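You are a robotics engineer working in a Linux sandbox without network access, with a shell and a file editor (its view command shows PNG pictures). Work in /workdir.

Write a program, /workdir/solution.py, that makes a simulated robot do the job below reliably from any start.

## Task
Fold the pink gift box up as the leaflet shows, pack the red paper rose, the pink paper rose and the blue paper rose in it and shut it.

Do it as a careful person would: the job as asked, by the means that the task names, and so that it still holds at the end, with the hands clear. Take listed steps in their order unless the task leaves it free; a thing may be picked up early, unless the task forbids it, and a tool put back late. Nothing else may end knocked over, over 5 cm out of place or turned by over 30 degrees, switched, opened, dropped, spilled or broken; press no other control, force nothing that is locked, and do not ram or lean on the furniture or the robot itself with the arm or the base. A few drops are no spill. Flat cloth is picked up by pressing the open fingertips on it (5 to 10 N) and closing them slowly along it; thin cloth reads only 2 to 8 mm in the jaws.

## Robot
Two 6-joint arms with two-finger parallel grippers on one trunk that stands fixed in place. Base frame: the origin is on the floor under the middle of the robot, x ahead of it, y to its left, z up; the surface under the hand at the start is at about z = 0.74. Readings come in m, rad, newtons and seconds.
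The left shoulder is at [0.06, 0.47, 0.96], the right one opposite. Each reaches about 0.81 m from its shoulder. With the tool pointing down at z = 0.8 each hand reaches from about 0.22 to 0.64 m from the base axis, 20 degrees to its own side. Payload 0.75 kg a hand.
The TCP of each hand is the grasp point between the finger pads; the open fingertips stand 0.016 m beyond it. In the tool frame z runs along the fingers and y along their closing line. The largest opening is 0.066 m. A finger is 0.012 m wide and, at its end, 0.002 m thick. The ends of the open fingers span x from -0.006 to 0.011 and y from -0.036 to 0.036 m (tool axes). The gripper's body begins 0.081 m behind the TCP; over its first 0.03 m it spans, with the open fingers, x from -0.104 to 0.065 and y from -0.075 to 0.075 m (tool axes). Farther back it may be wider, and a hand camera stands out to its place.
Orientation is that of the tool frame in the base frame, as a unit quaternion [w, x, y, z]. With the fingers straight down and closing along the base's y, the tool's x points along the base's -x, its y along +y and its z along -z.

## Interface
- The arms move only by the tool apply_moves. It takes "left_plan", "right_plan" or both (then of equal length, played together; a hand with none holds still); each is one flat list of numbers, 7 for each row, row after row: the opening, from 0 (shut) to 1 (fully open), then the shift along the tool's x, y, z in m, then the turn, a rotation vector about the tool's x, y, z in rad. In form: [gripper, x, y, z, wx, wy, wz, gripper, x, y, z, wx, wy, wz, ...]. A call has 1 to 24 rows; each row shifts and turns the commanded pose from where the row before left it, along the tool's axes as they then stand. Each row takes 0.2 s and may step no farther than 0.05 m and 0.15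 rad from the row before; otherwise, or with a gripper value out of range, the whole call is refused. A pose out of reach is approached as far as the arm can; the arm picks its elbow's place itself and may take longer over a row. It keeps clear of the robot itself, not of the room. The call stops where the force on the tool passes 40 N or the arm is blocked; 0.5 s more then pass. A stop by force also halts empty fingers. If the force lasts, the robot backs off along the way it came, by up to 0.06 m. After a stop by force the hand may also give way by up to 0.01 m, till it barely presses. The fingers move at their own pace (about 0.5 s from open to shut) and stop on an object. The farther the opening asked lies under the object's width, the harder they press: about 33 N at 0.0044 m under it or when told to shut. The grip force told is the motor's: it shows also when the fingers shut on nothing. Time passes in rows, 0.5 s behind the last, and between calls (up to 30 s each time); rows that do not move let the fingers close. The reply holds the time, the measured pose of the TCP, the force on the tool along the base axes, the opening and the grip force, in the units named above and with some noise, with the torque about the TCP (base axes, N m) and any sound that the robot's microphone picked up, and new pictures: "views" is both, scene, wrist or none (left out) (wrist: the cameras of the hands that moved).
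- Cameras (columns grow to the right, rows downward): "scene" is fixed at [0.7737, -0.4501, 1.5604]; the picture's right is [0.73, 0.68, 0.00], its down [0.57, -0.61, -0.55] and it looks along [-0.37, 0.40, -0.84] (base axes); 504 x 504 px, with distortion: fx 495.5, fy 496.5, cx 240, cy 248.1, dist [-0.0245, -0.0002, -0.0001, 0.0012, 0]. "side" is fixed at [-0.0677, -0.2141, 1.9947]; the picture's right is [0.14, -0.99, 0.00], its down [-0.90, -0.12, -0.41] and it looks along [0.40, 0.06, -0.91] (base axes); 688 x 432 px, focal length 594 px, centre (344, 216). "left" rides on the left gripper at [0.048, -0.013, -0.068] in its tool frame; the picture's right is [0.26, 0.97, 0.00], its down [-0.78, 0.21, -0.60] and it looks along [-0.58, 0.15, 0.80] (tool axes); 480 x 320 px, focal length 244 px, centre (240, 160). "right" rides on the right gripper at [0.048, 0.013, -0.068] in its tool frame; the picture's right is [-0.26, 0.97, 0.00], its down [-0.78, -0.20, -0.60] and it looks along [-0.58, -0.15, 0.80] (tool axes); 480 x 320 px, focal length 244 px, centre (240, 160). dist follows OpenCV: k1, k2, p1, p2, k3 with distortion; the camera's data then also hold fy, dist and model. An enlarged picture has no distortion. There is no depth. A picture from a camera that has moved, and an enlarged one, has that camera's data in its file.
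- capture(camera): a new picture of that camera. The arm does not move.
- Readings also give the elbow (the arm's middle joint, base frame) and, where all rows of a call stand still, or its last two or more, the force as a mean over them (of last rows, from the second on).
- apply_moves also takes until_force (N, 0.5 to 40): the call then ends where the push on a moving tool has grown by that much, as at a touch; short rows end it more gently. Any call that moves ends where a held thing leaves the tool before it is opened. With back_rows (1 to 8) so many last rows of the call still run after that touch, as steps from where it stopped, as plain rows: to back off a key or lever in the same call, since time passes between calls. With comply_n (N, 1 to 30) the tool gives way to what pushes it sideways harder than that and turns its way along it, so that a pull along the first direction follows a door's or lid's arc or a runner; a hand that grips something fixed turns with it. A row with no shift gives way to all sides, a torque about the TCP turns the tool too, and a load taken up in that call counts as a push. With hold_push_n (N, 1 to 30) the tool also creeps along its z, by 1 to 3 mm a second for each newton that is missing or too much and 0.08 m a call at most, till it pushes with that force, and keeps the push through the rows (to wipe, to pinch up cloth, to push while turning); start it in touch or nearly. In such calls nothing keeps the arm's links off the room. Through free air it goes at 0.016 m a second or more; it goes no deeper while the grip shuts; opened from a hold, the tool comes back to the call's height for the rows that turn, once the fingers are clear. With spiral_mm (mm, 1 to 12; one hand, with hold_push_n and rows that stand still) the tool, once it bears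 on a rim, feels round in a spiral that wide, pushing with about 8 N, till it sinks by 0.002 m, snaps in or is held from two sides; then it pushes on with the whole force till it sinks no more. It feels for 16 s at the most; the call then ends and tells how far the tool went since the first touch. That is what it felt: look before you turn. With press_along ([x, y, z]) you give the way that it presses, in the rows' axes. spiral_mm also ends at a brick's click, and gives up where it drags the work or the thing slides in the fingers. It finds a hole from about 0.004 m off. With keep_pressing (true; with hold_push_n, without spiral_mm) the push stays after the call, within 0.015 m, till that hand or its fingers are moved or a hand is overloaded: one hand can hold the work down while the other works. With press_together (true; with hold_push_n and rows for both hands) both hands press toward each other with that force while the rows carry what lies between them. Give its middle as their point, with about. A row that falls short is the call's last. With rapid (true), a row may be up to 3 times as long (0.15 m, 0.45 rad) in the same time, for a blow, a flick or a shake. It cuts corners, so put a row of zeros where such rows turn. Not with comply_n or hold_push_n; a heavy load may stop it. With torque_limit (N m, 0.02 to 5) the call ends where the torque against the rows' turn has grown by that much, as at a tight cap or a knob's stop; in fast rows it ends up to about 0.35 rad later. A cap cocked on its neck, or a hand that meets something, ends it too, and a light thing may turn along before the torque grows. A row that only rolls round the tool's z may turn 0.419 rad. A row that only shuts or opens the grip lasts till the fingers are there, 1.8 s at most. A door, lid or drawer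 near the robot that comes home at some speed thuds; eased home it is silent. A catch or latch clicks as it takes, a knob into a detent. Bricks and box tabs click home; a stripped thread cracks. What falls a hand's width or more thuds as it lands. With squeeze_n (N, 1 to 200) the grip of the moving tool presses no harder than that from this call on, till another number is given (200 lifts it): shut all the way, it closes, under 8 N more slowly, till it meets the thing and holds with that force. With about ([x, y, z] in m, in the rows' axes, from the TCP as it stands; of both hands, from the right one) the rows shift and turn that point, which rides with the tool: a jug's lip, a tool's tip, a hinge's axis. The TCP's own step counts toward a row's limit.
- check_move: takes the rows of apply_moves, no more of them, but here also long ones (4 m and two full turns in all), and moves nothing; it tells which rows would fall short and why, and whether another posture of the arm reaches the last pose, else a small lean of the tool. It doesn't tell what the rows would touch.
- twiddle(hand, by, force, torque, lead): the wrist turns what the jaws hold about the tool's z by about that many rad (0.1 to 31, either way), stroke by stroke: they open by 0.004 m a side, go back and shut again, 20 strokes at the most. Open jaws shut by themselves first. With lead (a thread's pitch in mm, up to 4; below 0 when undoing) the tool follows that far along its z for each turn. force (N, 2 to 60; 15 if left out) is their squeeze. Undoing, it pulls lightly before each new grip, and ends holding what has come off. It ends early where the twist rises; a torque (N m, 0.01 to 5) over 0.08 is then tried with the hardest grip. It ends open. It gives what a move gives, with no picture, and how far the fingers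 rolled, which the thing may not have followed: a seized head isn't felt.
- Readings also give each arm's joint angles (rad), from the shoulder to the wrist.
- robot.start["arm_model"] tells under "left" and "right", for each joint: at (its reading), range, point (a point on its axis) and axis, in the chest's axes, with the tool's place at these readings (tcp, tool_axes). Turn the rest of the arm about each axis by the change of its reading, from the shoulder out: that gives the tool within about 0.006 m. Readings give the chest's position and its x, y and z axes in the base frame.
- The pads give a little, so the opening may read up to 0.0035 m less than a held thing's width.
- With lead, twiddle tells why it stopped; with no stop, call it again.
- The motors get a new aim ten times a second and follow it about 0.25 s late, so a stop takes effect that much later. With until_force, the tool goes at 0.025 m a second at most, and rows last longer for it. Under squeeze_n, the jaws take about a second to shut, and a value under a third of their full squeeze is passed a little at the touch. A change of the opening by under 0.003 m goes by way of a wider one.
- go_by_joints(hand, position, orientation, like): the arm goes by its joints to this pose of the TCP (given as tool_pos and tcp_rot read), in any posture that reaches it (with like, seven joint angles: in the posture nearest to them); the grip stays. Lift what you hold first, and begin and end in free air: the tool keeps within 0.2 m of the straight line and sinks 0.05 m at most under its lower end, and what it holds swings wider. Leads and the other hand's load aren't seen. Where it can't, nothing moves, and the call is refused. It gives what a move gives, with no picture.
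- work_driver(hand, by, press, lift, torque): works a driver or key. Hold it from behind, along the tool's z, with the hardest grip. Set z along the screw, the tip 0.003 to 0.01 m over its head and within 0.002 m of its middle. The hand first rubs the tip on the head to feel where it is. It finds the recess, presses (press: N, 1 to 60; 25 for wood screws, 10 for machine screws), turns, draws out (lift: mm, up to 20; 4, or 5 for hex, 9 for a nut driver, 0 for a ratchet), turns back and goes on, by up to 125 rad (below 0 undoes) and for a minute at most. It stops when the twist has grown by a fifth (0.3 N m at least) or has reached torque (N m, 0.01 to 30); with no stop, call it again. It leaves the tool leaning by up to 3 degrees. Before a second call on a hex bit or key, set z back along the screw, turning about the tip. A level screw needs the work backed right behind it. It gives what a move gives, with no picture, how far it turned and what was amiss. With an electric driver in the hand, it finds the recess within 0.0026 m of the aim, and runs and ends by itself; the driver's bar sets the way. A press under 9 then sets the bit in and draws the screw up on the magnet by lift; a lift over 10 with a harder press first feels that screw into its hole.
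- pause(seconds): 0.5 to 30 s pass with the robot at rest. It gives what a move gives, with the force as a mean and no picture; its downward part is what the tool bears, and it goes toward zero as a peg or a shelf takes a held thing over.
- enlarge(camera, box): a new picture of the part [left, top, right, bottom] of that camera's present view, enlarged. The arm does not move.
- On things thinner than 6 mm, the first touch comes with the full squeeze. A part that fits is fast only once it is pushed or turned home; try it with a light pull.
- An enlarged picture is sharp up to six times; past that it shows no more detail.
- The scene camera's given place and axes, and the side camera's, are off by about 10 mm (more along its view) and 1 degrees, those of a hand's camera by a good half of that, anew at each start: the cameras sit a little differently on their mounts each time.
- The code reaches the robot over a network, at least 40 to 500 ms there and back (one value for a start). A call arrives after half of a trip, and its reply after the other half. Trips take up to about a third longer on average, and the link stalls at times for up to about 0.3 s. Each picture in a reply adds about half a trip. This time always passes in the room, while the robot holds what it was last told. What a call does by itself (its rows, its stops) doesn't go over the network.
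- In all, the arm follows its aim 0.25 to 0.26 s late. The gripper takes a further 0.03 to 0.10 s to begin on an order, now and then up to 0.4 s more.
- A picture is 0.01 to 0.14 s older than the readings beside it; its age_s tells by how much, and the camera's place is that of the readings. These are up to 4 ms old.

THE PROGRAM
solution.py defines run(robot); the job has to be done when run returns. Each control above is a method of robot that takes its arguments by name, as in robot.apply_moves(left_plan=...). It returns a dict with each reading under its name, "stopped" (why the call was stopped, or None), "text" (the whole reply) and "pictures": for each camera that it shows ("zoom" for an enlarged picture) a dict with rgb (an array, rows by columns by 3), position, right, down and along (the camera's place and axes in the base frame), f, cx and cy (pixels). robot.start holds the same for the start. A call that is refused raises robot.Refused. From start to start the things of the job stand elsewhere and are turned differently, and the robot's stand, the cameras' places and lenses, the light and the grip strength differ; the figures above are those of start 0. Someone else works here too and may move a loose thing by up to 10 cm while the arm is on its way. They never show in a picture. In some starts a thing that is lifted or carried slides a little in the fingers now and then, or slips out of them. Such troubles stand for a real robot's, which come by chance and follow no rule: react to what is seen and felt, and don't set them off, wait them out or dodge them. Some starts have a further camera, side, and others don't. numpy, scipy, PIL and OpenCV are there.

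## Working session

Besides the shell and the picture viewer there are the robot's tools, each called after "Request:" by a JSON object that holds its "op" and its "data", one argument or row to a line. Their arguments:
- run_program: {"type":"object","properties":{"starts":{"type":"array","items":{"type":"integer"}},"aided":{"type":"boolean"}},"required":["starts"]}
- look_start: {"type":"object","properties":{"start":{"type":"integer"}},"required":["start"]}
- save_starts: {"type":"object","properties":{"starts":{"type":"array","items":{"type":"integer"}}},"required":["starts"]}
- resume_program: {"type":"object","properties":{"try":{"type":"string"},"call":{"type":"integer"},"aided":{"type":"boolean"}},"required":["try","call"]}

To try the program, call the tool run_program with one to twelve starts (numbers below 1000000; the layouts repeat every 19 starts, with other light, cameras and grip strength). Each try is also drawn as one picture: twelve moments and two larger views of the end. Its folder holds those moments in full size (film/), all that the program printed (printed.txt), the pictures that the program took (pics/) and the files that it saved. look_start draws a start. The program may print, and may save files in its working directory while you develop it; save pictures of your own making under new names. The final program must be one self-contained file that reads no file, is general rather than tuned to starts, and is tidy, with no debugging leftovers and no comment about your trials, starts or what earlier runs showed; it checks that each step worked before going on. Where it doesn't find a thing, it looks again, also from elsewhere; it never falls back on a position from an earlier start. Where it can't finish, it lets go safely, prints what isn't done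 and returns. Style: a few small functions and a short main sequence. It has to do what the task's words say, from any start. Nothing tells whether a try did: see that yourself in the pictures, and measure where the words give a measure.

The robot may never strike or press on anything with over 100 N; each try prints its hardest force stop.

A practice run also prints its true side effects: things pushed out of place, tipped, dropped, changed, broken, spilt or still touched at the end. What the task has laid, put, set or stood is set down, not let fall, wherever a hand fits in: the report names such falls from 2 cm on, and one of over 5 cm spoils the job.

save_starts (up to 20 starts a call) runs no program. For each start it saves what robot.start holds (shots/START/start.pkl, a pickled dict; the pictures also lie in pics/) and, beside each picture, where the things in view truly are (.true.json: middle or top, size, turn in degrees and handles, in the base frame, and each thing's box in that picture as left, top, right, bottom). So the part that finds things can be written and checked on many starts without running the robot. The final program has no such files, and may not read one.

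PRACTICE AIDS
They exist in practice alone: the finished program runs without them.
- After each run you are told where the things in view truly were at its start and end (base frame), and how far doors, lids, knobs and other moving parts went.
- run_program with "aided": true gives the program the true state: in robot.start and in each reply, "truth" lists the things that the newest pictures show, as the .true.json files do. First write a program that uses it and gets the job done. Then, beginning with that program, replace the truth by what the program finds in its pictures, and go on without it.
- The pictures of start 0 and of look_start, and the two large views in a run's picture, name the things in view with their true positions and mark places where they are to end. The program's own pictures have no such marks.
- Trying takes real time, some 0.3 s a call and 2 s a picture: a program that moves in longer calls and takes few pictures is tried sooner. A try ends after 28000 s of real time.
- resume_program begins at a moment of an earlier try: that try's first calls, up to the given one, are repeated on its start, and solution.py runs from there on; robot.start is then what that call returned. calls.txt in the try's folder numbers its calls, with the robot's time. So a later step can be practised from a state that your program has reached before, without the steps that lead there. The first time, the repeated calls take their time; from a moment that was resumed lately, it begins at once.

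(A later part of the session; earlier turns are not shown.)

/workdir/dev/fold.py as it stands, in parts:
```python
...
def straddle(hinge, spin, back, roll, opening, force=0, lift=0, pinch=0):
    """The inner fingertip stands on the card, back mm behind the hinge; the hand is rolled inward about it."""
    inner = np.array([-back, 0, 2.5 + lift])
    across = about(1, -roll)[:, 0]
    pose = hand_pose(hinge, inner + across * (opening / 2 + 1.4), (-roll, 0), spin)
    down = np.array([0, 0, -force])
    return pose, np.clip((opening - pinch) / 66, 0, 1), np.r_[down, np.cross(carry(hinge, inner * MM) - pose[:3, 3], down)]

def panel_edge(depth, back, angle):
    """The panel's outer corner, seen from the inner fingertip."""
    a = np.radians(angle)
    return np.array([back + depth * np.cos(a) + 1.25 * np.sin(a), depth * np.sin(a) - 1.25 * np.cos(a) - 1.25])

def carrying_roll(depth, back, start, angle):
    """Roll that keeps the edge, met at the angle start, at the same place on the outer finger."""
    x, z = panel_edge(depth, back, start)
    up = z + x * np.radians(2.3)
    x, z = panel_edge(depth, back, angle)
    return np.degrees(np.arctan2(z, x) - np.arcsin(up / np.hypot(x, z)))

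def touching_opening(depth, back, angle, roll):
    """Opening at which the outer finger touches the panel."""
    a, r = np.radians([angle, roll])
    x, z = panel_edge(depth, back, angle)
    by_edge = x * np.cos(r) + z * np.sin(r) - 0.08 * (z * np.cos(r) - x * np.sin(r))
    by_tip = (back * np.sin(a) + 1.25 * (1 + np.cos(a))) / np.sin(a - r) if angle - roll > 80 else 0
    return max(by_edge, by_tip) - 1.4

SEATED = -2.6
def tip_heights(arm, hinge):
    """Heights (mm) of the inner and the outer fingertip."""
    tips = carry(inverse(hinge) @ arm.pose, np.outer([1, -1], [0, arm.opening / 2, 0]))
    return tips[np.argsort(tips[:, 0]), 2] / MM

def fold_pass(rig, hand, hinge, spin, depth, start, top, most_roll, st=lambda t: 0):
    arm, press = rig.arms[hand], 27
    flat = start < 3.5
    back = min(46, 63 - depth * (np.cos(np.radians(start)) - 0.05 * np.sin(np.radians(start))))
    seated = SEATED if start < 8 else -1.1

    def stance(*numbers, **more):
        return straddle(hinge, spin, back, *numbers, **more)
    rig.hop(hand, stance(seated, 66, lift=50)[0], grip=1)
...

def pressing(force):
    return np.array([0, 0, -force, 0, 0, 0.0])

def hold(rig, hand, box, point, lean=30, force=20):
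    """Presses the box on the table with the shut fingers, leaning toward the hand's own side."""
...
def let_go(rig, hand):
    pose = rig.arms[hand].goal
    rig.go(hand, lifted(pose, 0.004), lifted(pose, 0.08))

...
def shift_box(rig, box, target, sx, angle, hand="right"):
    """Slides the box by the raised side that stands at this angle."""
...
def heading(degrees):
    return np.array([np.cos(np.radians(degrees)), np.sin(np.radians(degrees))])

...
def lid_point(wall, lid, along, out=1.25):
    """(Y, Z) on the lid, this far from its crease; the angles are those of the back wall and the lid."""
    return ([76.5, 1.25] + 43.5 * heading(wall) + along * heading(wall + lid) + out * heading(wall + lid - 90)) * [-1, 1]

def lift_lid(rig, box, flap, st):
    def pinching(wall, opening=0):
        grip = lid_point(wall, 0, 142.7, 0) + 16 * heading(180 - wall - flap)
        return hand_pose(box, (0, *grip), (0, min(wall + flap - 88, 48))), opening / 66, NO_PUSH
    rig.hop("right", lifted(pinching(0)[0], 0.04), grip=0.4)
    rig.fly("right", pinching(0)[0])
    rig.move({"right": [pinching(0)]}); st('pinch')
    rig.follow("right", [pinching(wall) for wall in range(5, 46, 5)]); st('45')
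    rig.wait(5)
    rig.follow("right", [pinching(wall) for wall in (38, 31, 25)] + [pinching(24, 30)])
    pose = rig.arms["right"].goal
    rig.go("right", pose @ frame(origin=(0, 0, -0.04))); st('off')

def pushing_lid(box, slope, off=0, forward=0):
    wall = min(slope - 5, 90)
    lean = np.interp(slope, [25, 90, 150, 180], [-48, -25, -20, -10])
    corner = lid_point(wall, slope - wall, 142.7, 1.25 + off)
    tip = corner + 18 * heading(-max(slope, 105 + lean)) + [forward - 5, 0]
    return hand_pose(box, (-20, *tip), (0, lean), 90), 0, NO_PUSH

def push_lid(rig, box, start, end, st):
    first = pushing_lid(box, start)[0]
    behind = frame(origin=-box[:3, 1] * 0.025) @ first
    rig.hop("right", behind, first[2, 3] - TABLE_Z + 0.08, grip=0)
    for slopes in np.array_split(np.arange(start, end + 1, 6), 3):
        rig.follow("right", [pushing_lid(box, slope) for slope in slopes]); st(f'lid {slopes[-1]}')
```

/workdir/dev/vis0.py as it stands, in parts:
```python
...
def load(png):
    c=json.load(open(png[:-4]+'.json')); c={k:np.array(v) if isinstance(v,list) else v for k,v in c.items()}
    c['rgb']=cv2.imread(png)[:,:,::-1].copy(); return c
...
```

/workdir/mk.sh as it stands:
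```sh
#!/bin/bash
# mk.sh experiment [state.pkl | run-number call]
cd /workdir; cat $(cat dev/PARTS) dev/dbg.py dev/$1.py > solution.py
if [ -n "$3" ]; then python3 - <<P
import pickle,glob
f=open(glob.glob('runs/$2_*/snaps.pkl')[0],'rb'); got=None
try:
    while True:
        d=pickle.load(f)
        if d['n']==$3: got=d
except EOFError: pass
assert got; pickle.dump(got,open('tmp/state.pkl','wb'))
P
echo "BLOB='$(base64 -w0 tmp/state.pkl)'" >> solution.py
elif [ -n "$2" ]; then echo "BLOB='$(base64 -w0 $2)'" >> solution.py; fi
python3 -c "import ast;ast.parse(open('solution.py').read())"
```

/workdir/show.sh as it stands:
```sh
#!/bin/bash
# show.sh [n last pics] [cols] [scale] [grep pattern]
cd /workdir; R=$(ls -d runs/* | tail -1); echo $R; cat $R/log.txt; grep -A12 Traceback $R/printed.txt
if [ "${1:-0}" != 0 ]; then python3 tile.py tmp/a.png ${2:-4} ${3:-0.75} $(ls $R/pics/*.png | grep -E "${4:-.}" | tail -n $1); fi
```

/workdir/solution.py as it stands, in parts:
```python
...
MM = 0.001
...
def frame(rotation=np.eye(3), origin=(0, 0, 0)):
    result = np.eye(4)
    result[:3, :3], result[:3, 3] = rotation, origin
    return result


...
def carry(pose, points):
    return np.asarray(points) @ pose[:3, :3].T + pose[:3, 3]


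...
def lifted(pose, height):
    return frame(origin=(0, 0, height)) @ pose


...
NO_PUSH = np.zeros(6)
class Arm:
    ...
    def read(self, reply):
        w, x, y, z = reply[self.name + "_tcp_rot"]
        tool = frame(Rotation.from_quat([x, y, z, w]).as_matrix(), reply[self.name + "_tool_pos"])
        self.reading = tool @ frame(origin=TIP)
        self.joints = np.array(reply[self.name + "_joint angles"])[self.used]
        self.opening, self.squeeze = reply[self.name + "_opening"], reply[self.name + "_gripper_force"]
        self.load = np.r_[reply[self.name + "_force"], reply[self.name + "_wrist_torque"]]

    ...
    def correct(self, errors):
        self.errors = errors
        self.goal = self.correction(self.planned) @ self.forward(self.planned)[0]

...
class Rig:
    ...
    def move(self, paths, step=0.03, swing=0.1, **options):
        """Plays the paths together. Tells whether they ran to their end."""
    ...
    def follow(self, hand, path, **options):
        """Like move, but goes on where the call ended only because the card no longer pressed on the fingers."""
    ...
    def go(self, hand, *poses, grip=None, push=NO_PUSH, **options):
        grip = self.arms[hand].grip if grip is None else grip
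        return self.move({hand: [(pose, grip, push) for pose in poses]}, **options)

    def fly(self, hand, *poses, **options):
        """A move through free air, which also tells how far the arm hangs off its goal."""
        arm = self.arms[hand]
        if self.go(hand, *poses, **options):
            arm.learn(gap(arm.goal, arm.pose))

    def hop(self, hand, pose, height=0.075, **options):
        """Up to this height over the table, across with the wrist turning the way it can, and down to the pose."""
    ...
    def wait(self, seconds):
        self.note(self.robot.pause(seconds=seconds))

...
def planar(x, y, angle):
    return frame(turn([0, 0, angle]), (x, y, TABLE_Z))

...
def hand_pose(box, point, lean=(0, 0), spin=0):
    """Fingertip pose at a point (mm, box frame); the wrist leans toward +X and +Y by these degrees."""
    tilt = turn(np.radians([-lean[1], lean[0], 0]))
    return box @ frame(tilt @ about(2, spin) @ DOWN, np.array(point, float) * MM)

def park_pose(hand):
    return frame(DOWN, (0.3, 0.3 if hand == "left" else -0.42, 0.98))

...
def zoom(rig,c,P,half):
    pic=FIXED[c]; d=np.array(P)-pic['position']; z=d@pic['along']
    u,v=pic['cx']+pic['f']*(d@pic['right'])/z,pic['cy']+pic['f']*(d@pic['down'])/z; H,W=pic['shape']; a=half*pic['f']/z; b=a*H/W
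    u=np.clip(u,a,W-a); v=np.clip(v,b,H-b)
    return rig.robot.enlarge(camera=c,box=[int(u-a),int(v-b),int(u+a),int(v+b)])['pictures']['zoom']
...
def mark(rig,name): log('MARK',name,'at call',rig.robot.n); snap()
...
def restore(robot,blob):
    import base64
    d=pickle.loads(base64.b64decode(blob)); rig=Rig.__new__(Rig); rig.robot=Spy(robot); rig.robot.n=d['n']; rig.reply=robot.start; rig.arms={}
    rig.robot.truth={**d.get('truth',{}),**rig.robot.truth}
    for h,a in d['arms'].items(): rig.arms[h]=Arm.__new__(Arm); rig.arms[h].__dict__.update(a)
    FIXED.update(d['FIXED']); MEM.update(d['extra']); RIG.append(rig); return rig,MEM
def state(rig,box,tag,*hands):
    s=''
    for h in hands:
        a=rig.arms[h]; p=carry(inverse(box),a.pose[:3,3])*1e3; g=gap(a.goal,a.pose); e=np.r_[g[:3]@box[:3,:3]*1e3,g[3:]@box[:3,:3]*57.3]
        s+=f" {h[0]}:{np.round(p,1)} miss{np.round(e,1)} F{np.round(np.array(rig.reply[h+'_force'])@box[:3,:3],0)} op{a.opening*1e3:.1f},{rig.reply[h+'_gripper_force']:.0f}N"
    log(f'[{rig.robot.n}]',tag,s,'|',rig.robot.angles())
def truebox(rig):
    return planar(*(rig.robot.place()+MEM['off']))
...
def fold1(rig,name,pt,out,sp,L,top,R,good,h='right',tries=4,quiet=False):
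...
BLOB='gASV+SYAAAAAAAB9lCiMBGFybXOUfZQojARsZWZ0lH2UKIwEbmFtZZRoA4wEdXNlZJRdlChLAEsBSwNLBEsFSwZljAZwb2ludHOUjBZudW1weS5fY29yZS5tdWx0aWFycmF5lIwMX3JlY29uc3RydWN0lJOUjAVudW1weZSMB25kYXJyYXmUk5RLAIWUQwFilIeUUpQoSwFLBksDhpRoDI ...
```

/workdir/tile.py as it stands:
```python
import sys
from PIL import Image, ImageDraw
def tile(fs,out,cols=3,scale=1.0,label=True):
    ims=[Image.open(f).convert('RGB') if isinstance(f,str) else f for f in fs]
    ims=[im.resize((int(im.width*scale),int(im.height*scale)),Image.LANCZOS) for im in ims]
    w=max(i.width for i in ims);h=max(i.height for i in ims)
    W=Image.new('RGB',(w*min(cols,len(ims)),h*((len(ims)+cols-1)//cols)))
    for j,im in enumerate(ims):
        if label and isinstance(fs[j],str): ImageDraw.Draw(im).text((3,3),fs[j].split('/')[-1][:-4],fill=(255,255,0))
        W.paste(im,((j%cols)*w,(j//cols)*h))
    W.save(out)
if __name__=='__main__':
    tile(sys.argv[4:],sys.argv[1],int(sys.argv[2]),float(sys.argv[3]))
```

```bash
cd /workdir; ./show.sh 10 4 0.7 zoom | grep -v "close -[12]" | cut -c1-215 | sed 's/fw=.*iw=[0-9.]*//'
```

```text
runs/058_start1
[332] shift  | Ls=89.5 Rs=91.5 LF=89.5 RF=89.6 LB=86.9 RB=86.9  box=[0.376, -0.019, 0.741],-179.0,0
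MARK shifted at call 332
   angle 0.2
[341] press [-28.    2.7] [36.4 -0.2] miss [-2. -2.  0.] -0.0 F [-8. -4. 23.] op 64.4 0N a= [0.2] [0.376, -0.019] -179.0
[346] close -0.4 [-25.7   2.3] [31.7  2.4] miss [ 3. -2.  0.] -0.4 F [12.  8. 23.] op 57.4 16N a= [4.3] [0.378, -0.019] -179.0
[347] top [38. 48. 69.] reach 25.2 [-20.    3.4] [13.5 28.7] miss [-4. -6. -2.] 1.1 F [ 6.  5. 20.] op 41.9 0N a= [13.0] [0.374, -0.022] 179.0
[349] off [-21.   50.1] [44.8 49.5] miss [ 1. -0. -3.] 0.5 F [-5. -4.  1.] op 65.8 0N a= [13.0] [0.374, -0.021] 180.0
   angle 13.0
[358] press [-27.8   2.4] [38.   1.5] miss [ 1. -1.  0.] -0.3 F [ 1.  1. 18.] op 65.8 0N a= [13.0] [0.374, -0.021] 180.0
[362] top [ 38.  33. 105.] reach 27.4 [-1.5  3.5] [23.  22.5] miss [ 1. -7. -0.] 0.3 F [ 5.  3. 20.] op 31.1 2N a= [62.5] [0.369, -0.021] 174.0
[364] off [-3.4 50.4] [61.9 49.8] miss [-2.  1. -2.] 0.5 F [-5. -4.  1.] op 65.5 0N a= [37.2] [0.365, -0.02] 175.0
   angle 37.2
[373] press [-36.1   2.1] [29.7  0.7] miss [-1. -3. -0.] 0.1 F [-3. -3. 25.] op 65.8 2N a= [37.2] [0.365, -0.02] 175.0
[375] top [ 38.  41. 105.] reach 36.6 [-31.7   3.6] [-0.2 28.3] miss [ 4. -5.  0.] -0.1 F [ 4.  1. 14.] op 40.1 0N a= [97.8] [0.365, -0.02] 175.0
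[377] off [-34.5  49. ] [31.  48.6] miss [ 0.  0. -4.] 0.4 F [-4. -2.  1.] op 65.5 0N a= [54.3] [0.365, -0.02] 175.0
   angle 54.3
MARK w1 at call 382
   angle 0.2
[391] press [-26.3   2.4] [39.  -0.3] miss [1. 3. 0.] -0.3 F [ 2.  1. 17.] op 65.3 0N a= [0.2] [0.365, -0.02] 175.0
[396] close -0.4 [-24.5   2.4] [35.2  2.6] miss [3. 3. 0.] -0.7 F [ 4.  1. 23.] op 59.7 12N a= [4.9] [0.364, -0.02] 175.0
[397] top [38. 49. 72.] reach 27.3 [-25.1   3.4] [ 8.5 30.7] miss [ 3.  4. -1.] -0.5 F [ 5.  2. 23.] op 43.3 0N a= [0.4] [0.362, -0.02] 175.0
[399] off [-31.5  52. ] [34.5 52.5] miss [-3. -5. -0.] -0.4 F [-3. -4. -2.] op 66.0 0N a= [0.6] [0.364, -0.018] 175.0
   angle 0.6
[408] press [-27.9   2.6] [37.9 -0.3] miss [1. 1. 0.] -0.1 F [ 2.  4. 21.] op 65.9 0N a= [0.6] [0.366, -0.017] 174.0
[413] close -0.4 [-27.1   2.4] [31.8  2.1] miss [ 2.  1. -0.] -0.1 F [ 2.  0. 21.] op 59.0 15N a= [5.5] [0.365, -0.017] 174.0
   call 414 STOPPED stopped in row 12 (right hand): the force on the tool passed its limit at 50 N (the readings are from after the stop); the commanded pose is now the measured one
[414] top [39. 48. 72.] reach 26.8 [-3.2  3.5] [31.4 33.3] miss [0. 0. 0.] 0.0 F [-2. -2. -0.] op 45.7 0N a= [28.8] [0.369, -0.015] 177.0
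[416] off [-6.5 54.1] [59.5 54.3] miss [ 0. -1.  2.] -0.2 F [-4. -5. -3.] op 66.1 0N a= [28.8] [0.374, -0.014] 178.0
   angle 28.8
[425] press [-32.3   2.3] [33.8  1.1] miss [ 0. -0. -0.] -0.1 F [ 0. -0. 18.] op 66.1 0N a= [28.8] [0.374, -0.013] 178.0
[427] top [ 38.  38. 105.] reach 33.7 [-30.2   3.1] [-1.7 25.6] miss [ 3.  0. -1.] -0.3 F [ 8.  5. 28.] op 36.4 0N a= [106.6] [0.373, -0.014] 178.0
[429] off [-33.2  53. ] [33. 53.] miss [-2. -2.  1.] -0.0 F [-4. -4. -2.] op 66.2 0N a= [59.6] [0.375, -0.013] 178.0
   angle 59.6
MARK w2 at call 434
   angle 0.6
   call 449 STOPPED stopped in row 13 (right hand): the held thing left the tool; the commanded pose is now the measured one
   call 450 STOPPED stopped in row 1 (right hand): the held thing left the tool; the commanded pose is now the measured one
[451] top [41. 47. 78.] reach 27.6 [-3.1  3.5] [26.5 29.5] miss [ 8. -2. -2.] -0.1 F [ 8. -2. 34.] op 39.4 0N a= [34.4] [0.376, 0.001] 177.0
[453] off [-9.8 51.8] [55.9 51.8] miss [-1.  1. -1.] -0.1 F [-3.  5. -4.] op 65.7 0N a= [34.3] [0.377, 0.005] 178.0
   angle 34.3
   call 464 STOPPED stopped in row 24 (right hand): the force on the tool passed its limit at 42 N (the readings are from after the stop); the commanded pose is now the measured one
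[464] top [ 20.  11. 170.] reach 35.7 [-29.2   6.6] [-18.5  10.9] miss [0. 0. 0.] 0.0 F [ 4. -4.  6.] op 11.6 4N a= [153.6] [0.377, 0.007] 177.0
[466] off [-28.9  48.4] [36.9 48.7] miss [ 1.  0. -4.] -0.3 F [-4.  5. -2.] op 65.8 0N a= [90.0] [0.378, 0.009] 178.0
   angle 90.0
[477] top [ 11.  21. 170.] reach 46.0 [-41.7   2.6] [-23.1   6.5] miss [ 7. -3. -0.] -0.9 F [ 0.  1. 33.] op 19.0 0N a= [169.7] [0.377, 0.004] 177.0
[479] off [-41.3  52.6] [24.2 52.8] miss [ 1. -1.  0.] -0.2 F [-4.  6. -3.] op 65.5 0N a= [101.0] [0.378, 0.011] 177.0
   angle 101.0
MARK flap at call 484
[488] hold  l:[45.3 73.  47.3] miss[ 0.3 -1.   0.3 -0.1  0.   0. ] F[-4.  3. 16.] op0.1,24N | Ls=89.3 Rs=91.4 LF=89.6 RF=89.6 LB=86.4 RB=86.3  Lw=54.0 Rw=59.5 fl=101.0 box=[0.379, 0.01, 0.741]
MARK top held at call 488
MARK lifted at call 496
[504] 60  r:[ -18.6 -186.9  131.6] miss[ 1.4 -3.9 -4.4 -0.4 -0.4 -0.7] F[ 1. -1. -3.] op0.1,26N | Ls=89.3 Rs=91.4 LF=90.0 RF=90.0  lid=37.4 Lw=54.0 Rw=59.5 fl=99.4 box=[0.381, 0.011, 0.742],17
MARK 60 at call 504
[507] lid 80  r:[ -19.1 -119.9  159.5] miss[ 0.9 -4.2 -6.4 -1.  -0.1 -0.3] F[-3. -5. -0.] op0.1,26N | Ls=89.3 Rs=91.3 LF=90.0 RF=90.0  lid=49.3 Lw=54.0 Rw=59.5 fl=99.4 box=[0.381, 0.01, 0.742]
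[510] lid 90  r:[-19.3 -90.3 162.4] miss[ 0.7 -3.7 -6.9 -1.  -0.2 -0.1] F[-3. -6. -0.] op0.1,26N | Ls=89.3 Rs=91.3 LF=90.0 RF=90.0  lid=55.0 Lw=54.0 Rw=59.5 fl=99.4 box=[0.381, 0.01, 0.742],17
[513] lid 97  r:[-18.4 -71.5 162.8] miss[ 1.6 -4.  -5.9 -0.9  0.1 -0.3] F[-4. -5. -1.] op0.1,26N | Ls=89.3 Rs=91.3 LF=90.0 RF=90.0  lid=59.9 Lw=54.0 Rw=59.5 fl=99.4 box=[0.381, 0.01, 0.743],17
[516] lid 104  r:[-17.5 -57.7 160.7] miss[ 2.5 -5.2 -5.4 -1.2 -0.  -0.5] F[-3. -7. -0.] op0.1,26N | Ls=89.3 Rs=91.3 LF=90.0 RF=90.0  lid=64.3 Lw=54.0 Rw=59.5 fl=99.4 box=[0.381, 0.01, 0.743],1
[519] lid 111  r:[-17.  -42.4 155.8] miss[ 3.  -4.4 -5.9 -1.1 -0.1 -0.2] F[-3. -5.  0.] op0.1,26N | Ls=89.3 Rs=91.3 LF=90.0 RF=90.0  lid=68.5 Lw=54.0 Rw=59.5 fl=99.4 box=[0.381, 0.01, 0.743],1
[522] lid 118  r:[-17.  -29.5 149.1] miss[ 3.  -5.4 -6.3 -1.1 -0.2 -0.1] F[-4. -6.  0.] op0.1,26N | Ls=89.3 Rs=91.3 LF=89.8 RF=89.8  lid=73.4 Lw=54.0 Rw=59.5 fl=99.4 box=[0.381, 0.01, 0.743],1
[525] lid 126  r:[-16.7 -15.3 140. ] miss[ 3.3 -6.1 -6.4 -1.1  0.1 -0.4] F[-4. -7. -0.] op0.1,26N | Ls=89.3 Rs=91.3 LF=89.7 RF=89.7  lid=78.5 Lw=54.0 Rw=59.5 fl=99.4 box=[0.381, 0.01, 0.743],1
[528] lid 134  r:[-16.2  -0.3 129.2] miss[ 3.8 -4.5 -6.1 -1.2 -0.3 -0.3] F[-4. -7.  0.] op0.1,26N | Ls=89.3 Rs=91.3 LF=89.6 RF=89.6  lid=85.6 Lw=54.0 Rw=59.5 fl=99.4 box=[0.381, 0.01, 0.742],1
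[531] lid 150  r:[-15.7  20.4 102. ] miss[ 4.3 -5.4 -6.2 -1.2 -0.2 -0.2] F[-5. -8.  0.] op0.1,26N | Ls=89.3 Rs=91.4 LF=89.6 RF=89.6  lid=98.0 Lw=35.2 Rw=41.5 fl=99.4 box=[0.381, 0.01, 0.742],1
```

View /workdir/tmp/a.png

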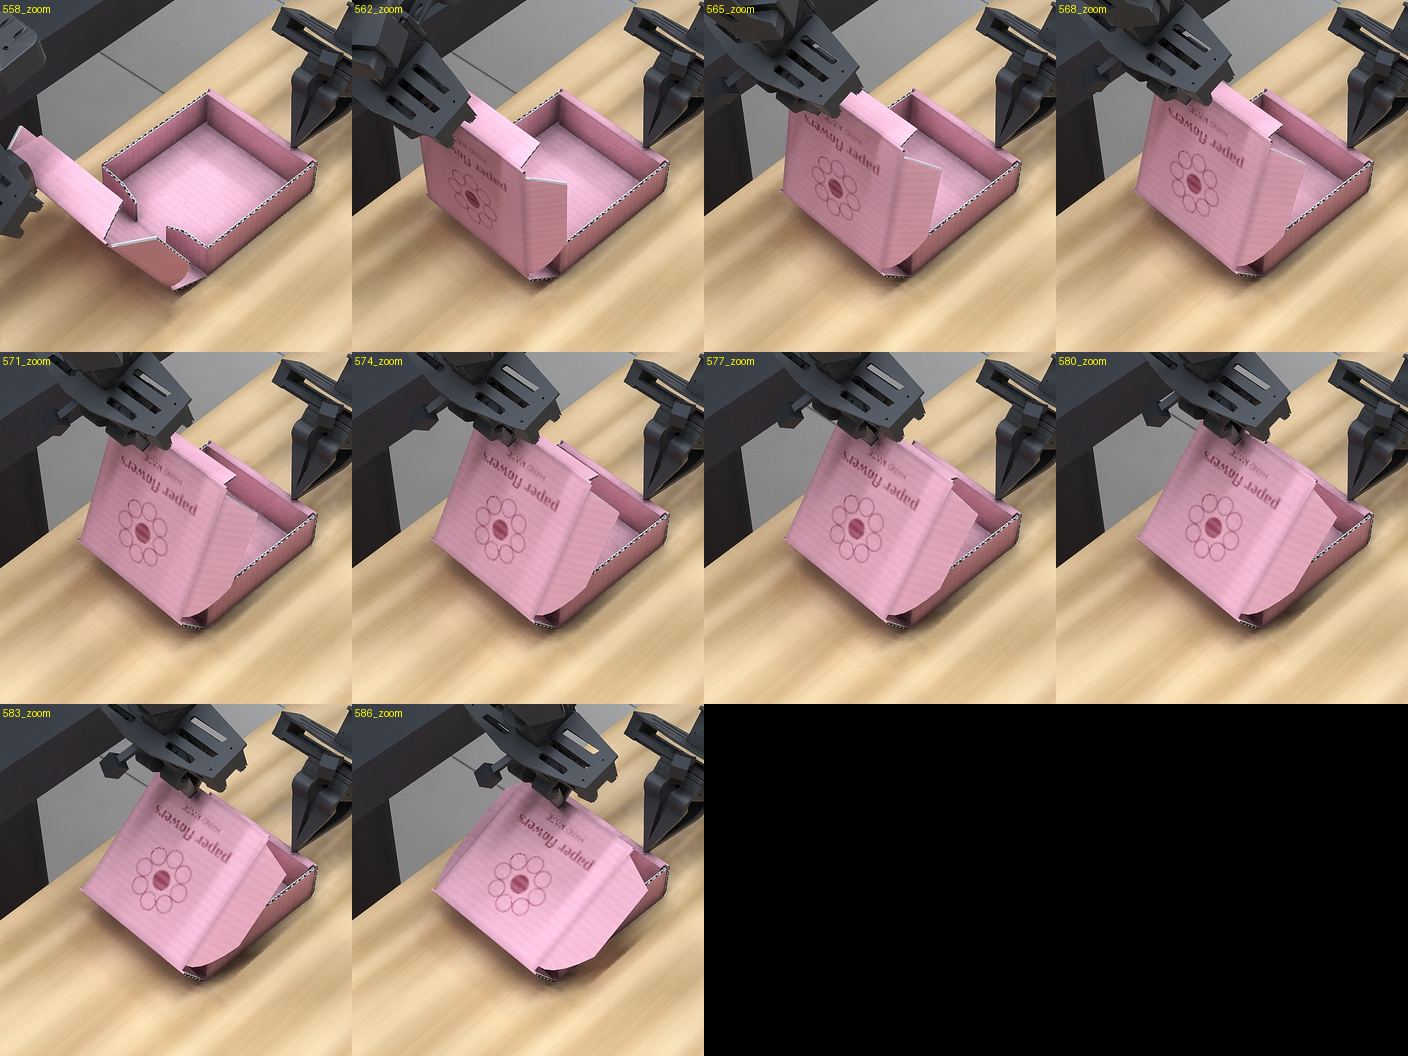

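```bash
cd /workdir
python3 - <<'EOF'
s=open('/workdir/dev/fold.py').read()
a=s.index('def fold_pass('); b=s.index('def pressing(')
new='''def fold_steps(depth, back, start, top, most_roll):
    """Panel angles and hand rolls of a pass: the edge is first carried on the outer finger, then it slides along it."""
    roll, steps = 0, []
    for angle in np.linspace(start, top, int((top - start) / 3) + 2)[1:]:
        if angle - roll < 57:
            roll = carrying_roll(depth, back, start, angle)
            if roll > most_roll + 1:
                break
        else:
            x, z = panel_edge(min(0.72 * depth, back - 9), back, angle)
            roll = min(most_roll, roll + 1.8, np.degrees(np.arctan2(z, x)) if angle > 120 else 90)
            x, z = panel_edge(depth, back, angle)
            if x + (z - 2) * np.tan(np.radians(roll + 4)) < 1.5:
                break
        steps.append((angle, roll))
    return steps[::-2][::-1]


def fold_pass(rig, hand, hinge, spin, depth, start, top, most_roll, st=lambda t: 0):
    arm, press = rig.arms[hand], 27
    back = min(46, 63 - depth * (np.cos(np.radians(start)) - 0.05 * np.sin(np.radians(start))))
    seated, reach = SEATED if start < 8 else -1.1, back

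    def stance(*numbers, **more):
        return straddle(hinge, spin, back, *numbers, **more)

    def bend(steps, pinch):
        return rig.follow(hand, [stance(roll, touching_opening(depth, reach, angle, roll), press - np.interp(angle, [100, 130], [0, 6]),
                                        pinch=np.interp(angle - roll, [15, 25, 35, 50], pinch)) for angle, roll in steps])

    def felt(angle, roll):
        return (arm.opening / MM + arm.squeeze / 20 - touching_opening(depth, reach, angle, roll)) / np.cos(np.radians(roll))
    rig.hop(hand, stance(seated, 66, lift=50)[0], grip=1)
    rig.fly(hand, stance(seated, 66, lift=7)[0])
    rig.move({hand: [stance(seated, 66, lift=1), stance(seated, 66, press)]})
    press -= np.clip(arm.load[2] - 27, 0, 8)
    st('press')
    if start < 3.5 and arm.load[2] > 15:
        arm.correct(arm.errors - np.eye(18)[11] * np.clip(tip_heights(arm, hinge)[0] - 2.5, -3, 3) * MM)
    pinch = [5, 3.3, 2.7, 2] if start < 8 else [3.5, 2.5, 1.5, 0] if start < 24 else [1.5, 1.5, 1, 0]
    for roll in (seated, seated, -2.0, -1.2) if start < 8 else [seated] * (2 if start < 24 else 1):
        bend([(start, roll)], pinch)
        reach += felt(start, roll) * (start < 24)
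        st(f'close {roll}')
    steps = fold_steps(depth, reach, start, top, most_roll)
    for part in np.split(steps, [1, 2, 3, 5, 8] if start < 8 else []):
        if len(part) == 0:
            break
        bend(part, pinch)
        angle, roll = part[-1]
        st(f'at {angle:.0f} {roll:.0f} reach {reach:.1f}')
        if start < 8 and arm.squeeze < 2:
            break
        reach += felt(angle, roll)
    else:
        st(f'top {angle:.0f} {roll:.0f}')
        for _ in range(5 * (angle > 145)):
            if arm.pose[2, 3] < arm.goal[2, 3] + 0.0025:
                break
            rig.wait(2); st('wait')
        rig.wait(5 if angle > 125 else 3)
    opening = arm.opening / MM
    rig.follow(hand, [stance(roll, o, 14) for o in np.linspace(opening, 66, int((66 - opening) / 10) + 2)]
               + [stance(roll, 66, lift=4), stance(roll, 66, lift=30), stance(0, 66, lift=50)])
    st('off')

'''
s=s[:a]+new+s[b:]
s=s.replace("def lift_lid(rig, box, flap, st):","def lift_lid(rig, box, flap, st):")
s+='''
def flap_point(slope, flap, depth):
    """(Y, Z) on the flap's outer face while the back wall is up."""
    return lid_point(90, slope - 90, 142.7, 0) + depth * heading(180 - slope - flap) + 1.25 * heading(270 - slope - flap)

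def tuck_flap(rig, box, flap, st):
    def guiding(slope, flap, force=0, off=(0, 0)):
        push = -force * box[:3, 1]
        return hand_pose(box, (0, *(flap_point(slope, flap, 20) + 1.4 * heading(45) + off)), (0, 42)), 0, np.r_[push, 0, 0, 0]

    def backing(off, force=0):
        return hand_pose(box, (0, -79.2 - off, 37), (0, -35)), 0, np.r_[force * box[:3, 1], 0, 0, 0]
    pose = rig.arms["left"].goal
    rig.go("left", lifted(pose, 0.004), frame(origin=box[:3, 1] * 0.04) @ lifted(pose, 0.02))
    rig.fly("left", guiding(150, flap, off=(45, 10))[0], guiding(150, flap, off=(10, 20))[0])
    rig.move({"left": [guiding(150, flap), guiding(155, flap)]}, step=0.01); st('left has it')
    rig.go("right", lifted(rig.arms["right"].goal, 0.03), lifted(backing(15)[0], 0.07))
    rig.fly("right", backing(12)[0])
    rig.move({"right": [backing(0)]}, step=0.006); st('backed')
    for slope, bend, force in ((156, 75, 4), (157, 90, 6), (158, 105, 8), (164, 106, 8), (169, 106, 8)):
        rig.move({"left": [guiding(slope, bend, force)], "right": [backing(0, force)]}, step=0.005); st(f'tuck {slope} {bend}')
    rig.move({"left": [guiding(169, 106, 0, (8, 2)), guiding(169, 106, 0, (25, 15))], "right": [backing(0, 3), backing(0, 3)]}, step=0.006); st('let go')
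    def top(height):
        return hand_pose(box, (0, 52, height), (0, 25))
    rig.go("left", hand_pose(box, (0, 85, 95), (0, 35)), top(95))
    rig.move({"left": [(top(60), 0, NO_PUSH), (top(45), 0, NO_PUSH), (top(44), 0, pressing(8))]}, step=0.008); st('shut')
    rig.wait(5)
    rig.go("left", top(47), top(100)); st('left off')
    rig.move({"right": [backing(5), backing(30)]}, step=0.01)
    rig.go("right", lifted(backing(30)[0], 0.08)); st('right off')
'''
open('/workdir/dev/fold.py','w').write(s)
EOF
cat > dev/e25.py <<'EOF'
def run(robot):
    rig,ex=restore(robot,BLOB); T=rig.robot.truth
    rig.hop('left',park_pose('left')); rig.fly('right',lifted(rig.arms['right'].goal,.05))
    shift_box(rig,truebox(rig),planar(.39,-.03,0),1,89); state(rig,truebox(rig),'shift'); mark(rig,'shifted')
    fold1(rig,'left lid wing',(68,-203),0,90,34.4,155,38,84,'right',7,False); mark(rig,'w1')
    fold1(rig,'right lid wing',(-68,-203),180,-90,34.4,155,33,84,'right',7,False); mark(rig,'w2')
    fold1(rig,'lid flap',(0,-262.7),-90,90,34.2,90,38,40,'right',5,False); mark(rig,'flap')
    box=truebox(rig); flap=T['lid flap']['now']
    def st(t):
        zoom(rig,'scene',carry(box,[0,-.01,.07]),0.16); rig.wait(.5); state(rig,box,t,'left','right')
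    def sr(t): state(rig,box,t,'right')
    hold(rig,'left',box,(0,-30),30); mark(rig,'held')
    lift_lid(rig,box,flap,sr); mark(rig,'lifted')
    push_lid(rig,box,14,100,sr); rig.wait(5)
    rig.move({'right':[pushing_lid(box,s) for s in (90,75,60,50)]+[pushing_lid(box,50,20)]}); sr('back')
    let_go(rig,'left'); mark(rig,'wall up')
    box=truebox(rig); flap=max(flap,T['lid flap']['now'])
    def at(h): return hand_pose(box,(45,73,h),(0,38),90)
    rig.hop('left',at(70),.09); rig.fly('left',at(53)); rig.move({'left':[(at(47),0,NO_PUSH),(at(47),0,pressing(24))]}); mark(rig,'top held')
    for slopes in ((50,60,70,80,90),(100,110,120,130),(138,144,150)):
        rig.follow('right',[pushing_lid(box,s) for s in slopes]); sr(f'lid {slopes[-1]}')
    st('150'); mark(rig,'150')
    tuck_flap(rig,box,flap,st)
    rig.wait(10); st('later')
EOF
./mk.sh e25 049 321 && python3 dry.py 1 | tail -3; python3 - <<'EOF'
import runpy,os,numpy as np
os.chdir('/workdir/tmp'); G=runpy.run_path('/workdir/solution.py')
for depth,R in ((34.4,38),(34.4,33),(43.2,33)):
  for start in (0,13,25,30,35,40,45,50,60,80):
    back=min(46, 63 - depth * (np.cos(np.radians(start)) - 0.05 * np.sin(np.radians(start))))
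    s=G['fold_steps'](depth,back,start,160,R); print(depth,R,start,np.round(s[-1]),end='; ')
  print()
EOF
```

```text
dry ok
34.4 38 0 [74. 39.]; 34.4 38 13 [160.  33.]; 34.4 38 25 [160.  36.]; 34.4 38 30 [160.  37.]; 34.4 38 35 [160.  33.]; 34.4 38 40 [160.  29.]; 34.4 38 45 [160.  26.]; 34.4 38 50 [160.  23.]; 34.4 38 60 [160.  20.]; 34.4 38 80 [160.  20.]; 
34.4 33 0 [65. 34.]; 34.4 33 13 [84. 34.]; 34.4 33 25 [160.  33.]; 34.4 33 30 [160.  33.]; 34.4 33 35 [160.  33.]; 34.4 33 40 [160.  29.]; 34.4 33 45 [160.  26.]; 34.4 33 50 [160.  23.]; 34.4 33 60 [160.  20.]; 34.4 33 80 [160.  20.]; 
43.2 33 0 [50. 33.]; 43.2 33 13 [66. 33.]; 43.2 33 25 [84. 33.]; 43.2 33 30 [151.  33.]; 43.2 33 35 [154.  33.]; 43.2 33 40 [157.  33.]; 43.2 33 45 [160.  33.]; 43.2 33 50 [160.  33.]; 43.2 33 60 [160.  33.]; 43.2 33 80 [160.  32.]; 
```

Request:
{"op": "resume_program", "data": {
  "try": "049_start1",
  "call": 321,
  "aided": true
}}

```text
start 1: the program ran to its end; ended at 976 s after 238 calls; force stops 1, the hardest at 40 N; side effects: none; picture: runs/059_start1/film.png
truly, at the start (base frame, m): pink gift box middle [0.354, -0.061, 0.741], turned 171.0 degrees; paper rose middle [0.533, 0.154, 0.753], turned -14.0 degrees; pink gift box inside top [0.354, -0.063, 0.743], turned 171.0 degrees; paper rose middle [0.345, 0.172, 0.754], turned 61.0 degrees; paper rose middle [0.631, 0.075, 0.754], turned 99.0 degrees; glue applicator middle [0.52, 0.275, 0.804], turned -90.0 degrees; fringed pompom middle [0.39, 0.3, 0.751], turned 90.0 degrees; pink gift box inner wall middle [0.378, 0.084, 0.741], turned to 0.0 degrees (shut 90.0, open 0.0); pink gift box wall top middle [0.374, 0.06, 0.741], turned to 0.0 degrees (shut 90.0, open 0.0); pink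 gift box back wall middle [0.338, -0.158, 0.741], turned to -0.0 degrees (shut 90.0, open 0.0); pink gift box right back ear middle [0.247, -0.143, 0.741], turned to 0.0 degrees (shut 90.0, open 0.0); pink gift box front wall middle [0.37, 0.036, 0.741], turned to -0.0 degrees (shut 90.0, open 0.0); pink gift box right front ear middle [0.278, 0.052, 0.741], turned to -0.0 degrees (shut 90.0, open 0.0); pink gift box right side middle [0.262, -0.047, 0.741], turned to -0.0 degrees (shut 90.0, open 0.0); pink gift box left back ear middle [0.43, -0.173, 0.741], turned to 0.0 degrees (shut 90.0, open 0.0); pink gift box lid middle [0.324, -0.25, 0.741], turned to 0.0 degrees (shut 90.0, open 0.0)
truly, at the end (base frame, m): pink gift box middle [0.392, 0.01, 0.742], turned 176.0 degrees; paper rose middle [0.533, 0.154, 0.753], turned -14.0 degrees; pink gift box inside top [0.392, 0.008, 0.743], turned 176.0 degrees; paper rose middle [0.441, 0.219, 0.754], turned 61.0 degrees; paper rose middle [0.631, 0.075, 0.754], turned 99.0 degrees; pink gift box wall top middle [0.397, 0.083, 0.785], turned to 89.2 degrees (shut 90.0, open 0.0); pink gift box inner wall middle [0.397, 0.079, 0.763], turned to 89.9 degrees (shut 90.0, open 0.0); pink gift box front wall middle [0.397, 0.086, 0.763], turned to 89.3 degrees (shut 90.0, open 0.0); pink gift box left back ear middle [0.434, -0.068, 0.763], turned to 86.3 degrees (shut 90.0, open 0.0); pink gift box left side middle [0.463, 0.004, 0.763], turned to 89.3 degrees (shut 90.0, open 0.0); pink gift box right back ear middle [0.34, -0.062, 0.762], turned to 86.3 degrees (shut 90.0, open 0.0); pink gift box back wall middle [0.385, -0.088, 0.742], turned to -0.3 degrees (shut 90.0, open 0.0); pink gift box right side middle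 [0.321, 0.015, 0.763], turned to 91.4 degrees (shut 90.0, open 0.0); pink gift box lid middle [0.378, -0.181, 0.741], turned to 0.2 degrees (shut 90.0, open 0.0); pink gift box left lid wing middle [0.444, -0.189, 0.758], turned to 90.3 degrees (shut 90.0, open 0.0); pink gift box right lid wing middle [0.311, -0.179, 0.758], turned to 90.8 degrees (shut 90.0, open 0.0)
truly, parts that move: pink gift box inner wall turns from 90 (shut) to 0 (open) degrees: 0 at the start, 0 to 89.9 on the way, 89.9 at the end; pink gift box wall top turns from 90 (shut) to 0 (open) degrees: 0 at the start, 0 to 89.6 on the way, 89.2 at the end; pink gift box back wall turns from 90 (shut) to 0 (open) degrees: -0 at the start, -0.8 to 0.9 on the way, -0.3 at the end; pink gift box right back ear turns from 90 (shut) to 0 (open) degrees: 0 at the start, 0 to 86.9 on the way, 86.3 at the end; pink gift box front wall turns from 90 (shut) to 0 (open) degrees: -0 at the start, -0 to 89.3 on the way, 89.3 at the end; pink gift box right front ear turns from 90 (shut) to 0 (open) degrees: -0 at the start, -0 to -0 on the way, -0 at the end; pink gift box right side turns from 90 (shut) to 0 (open) degrees: -0 at the start, -0 to 91.5 on the way, 91.4 at the end; pink gift box left back ear turns from 90 (shut) to 0 (open) degrees: 0 at the start, 0 to 87 on the way, 86.3 at the end
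```

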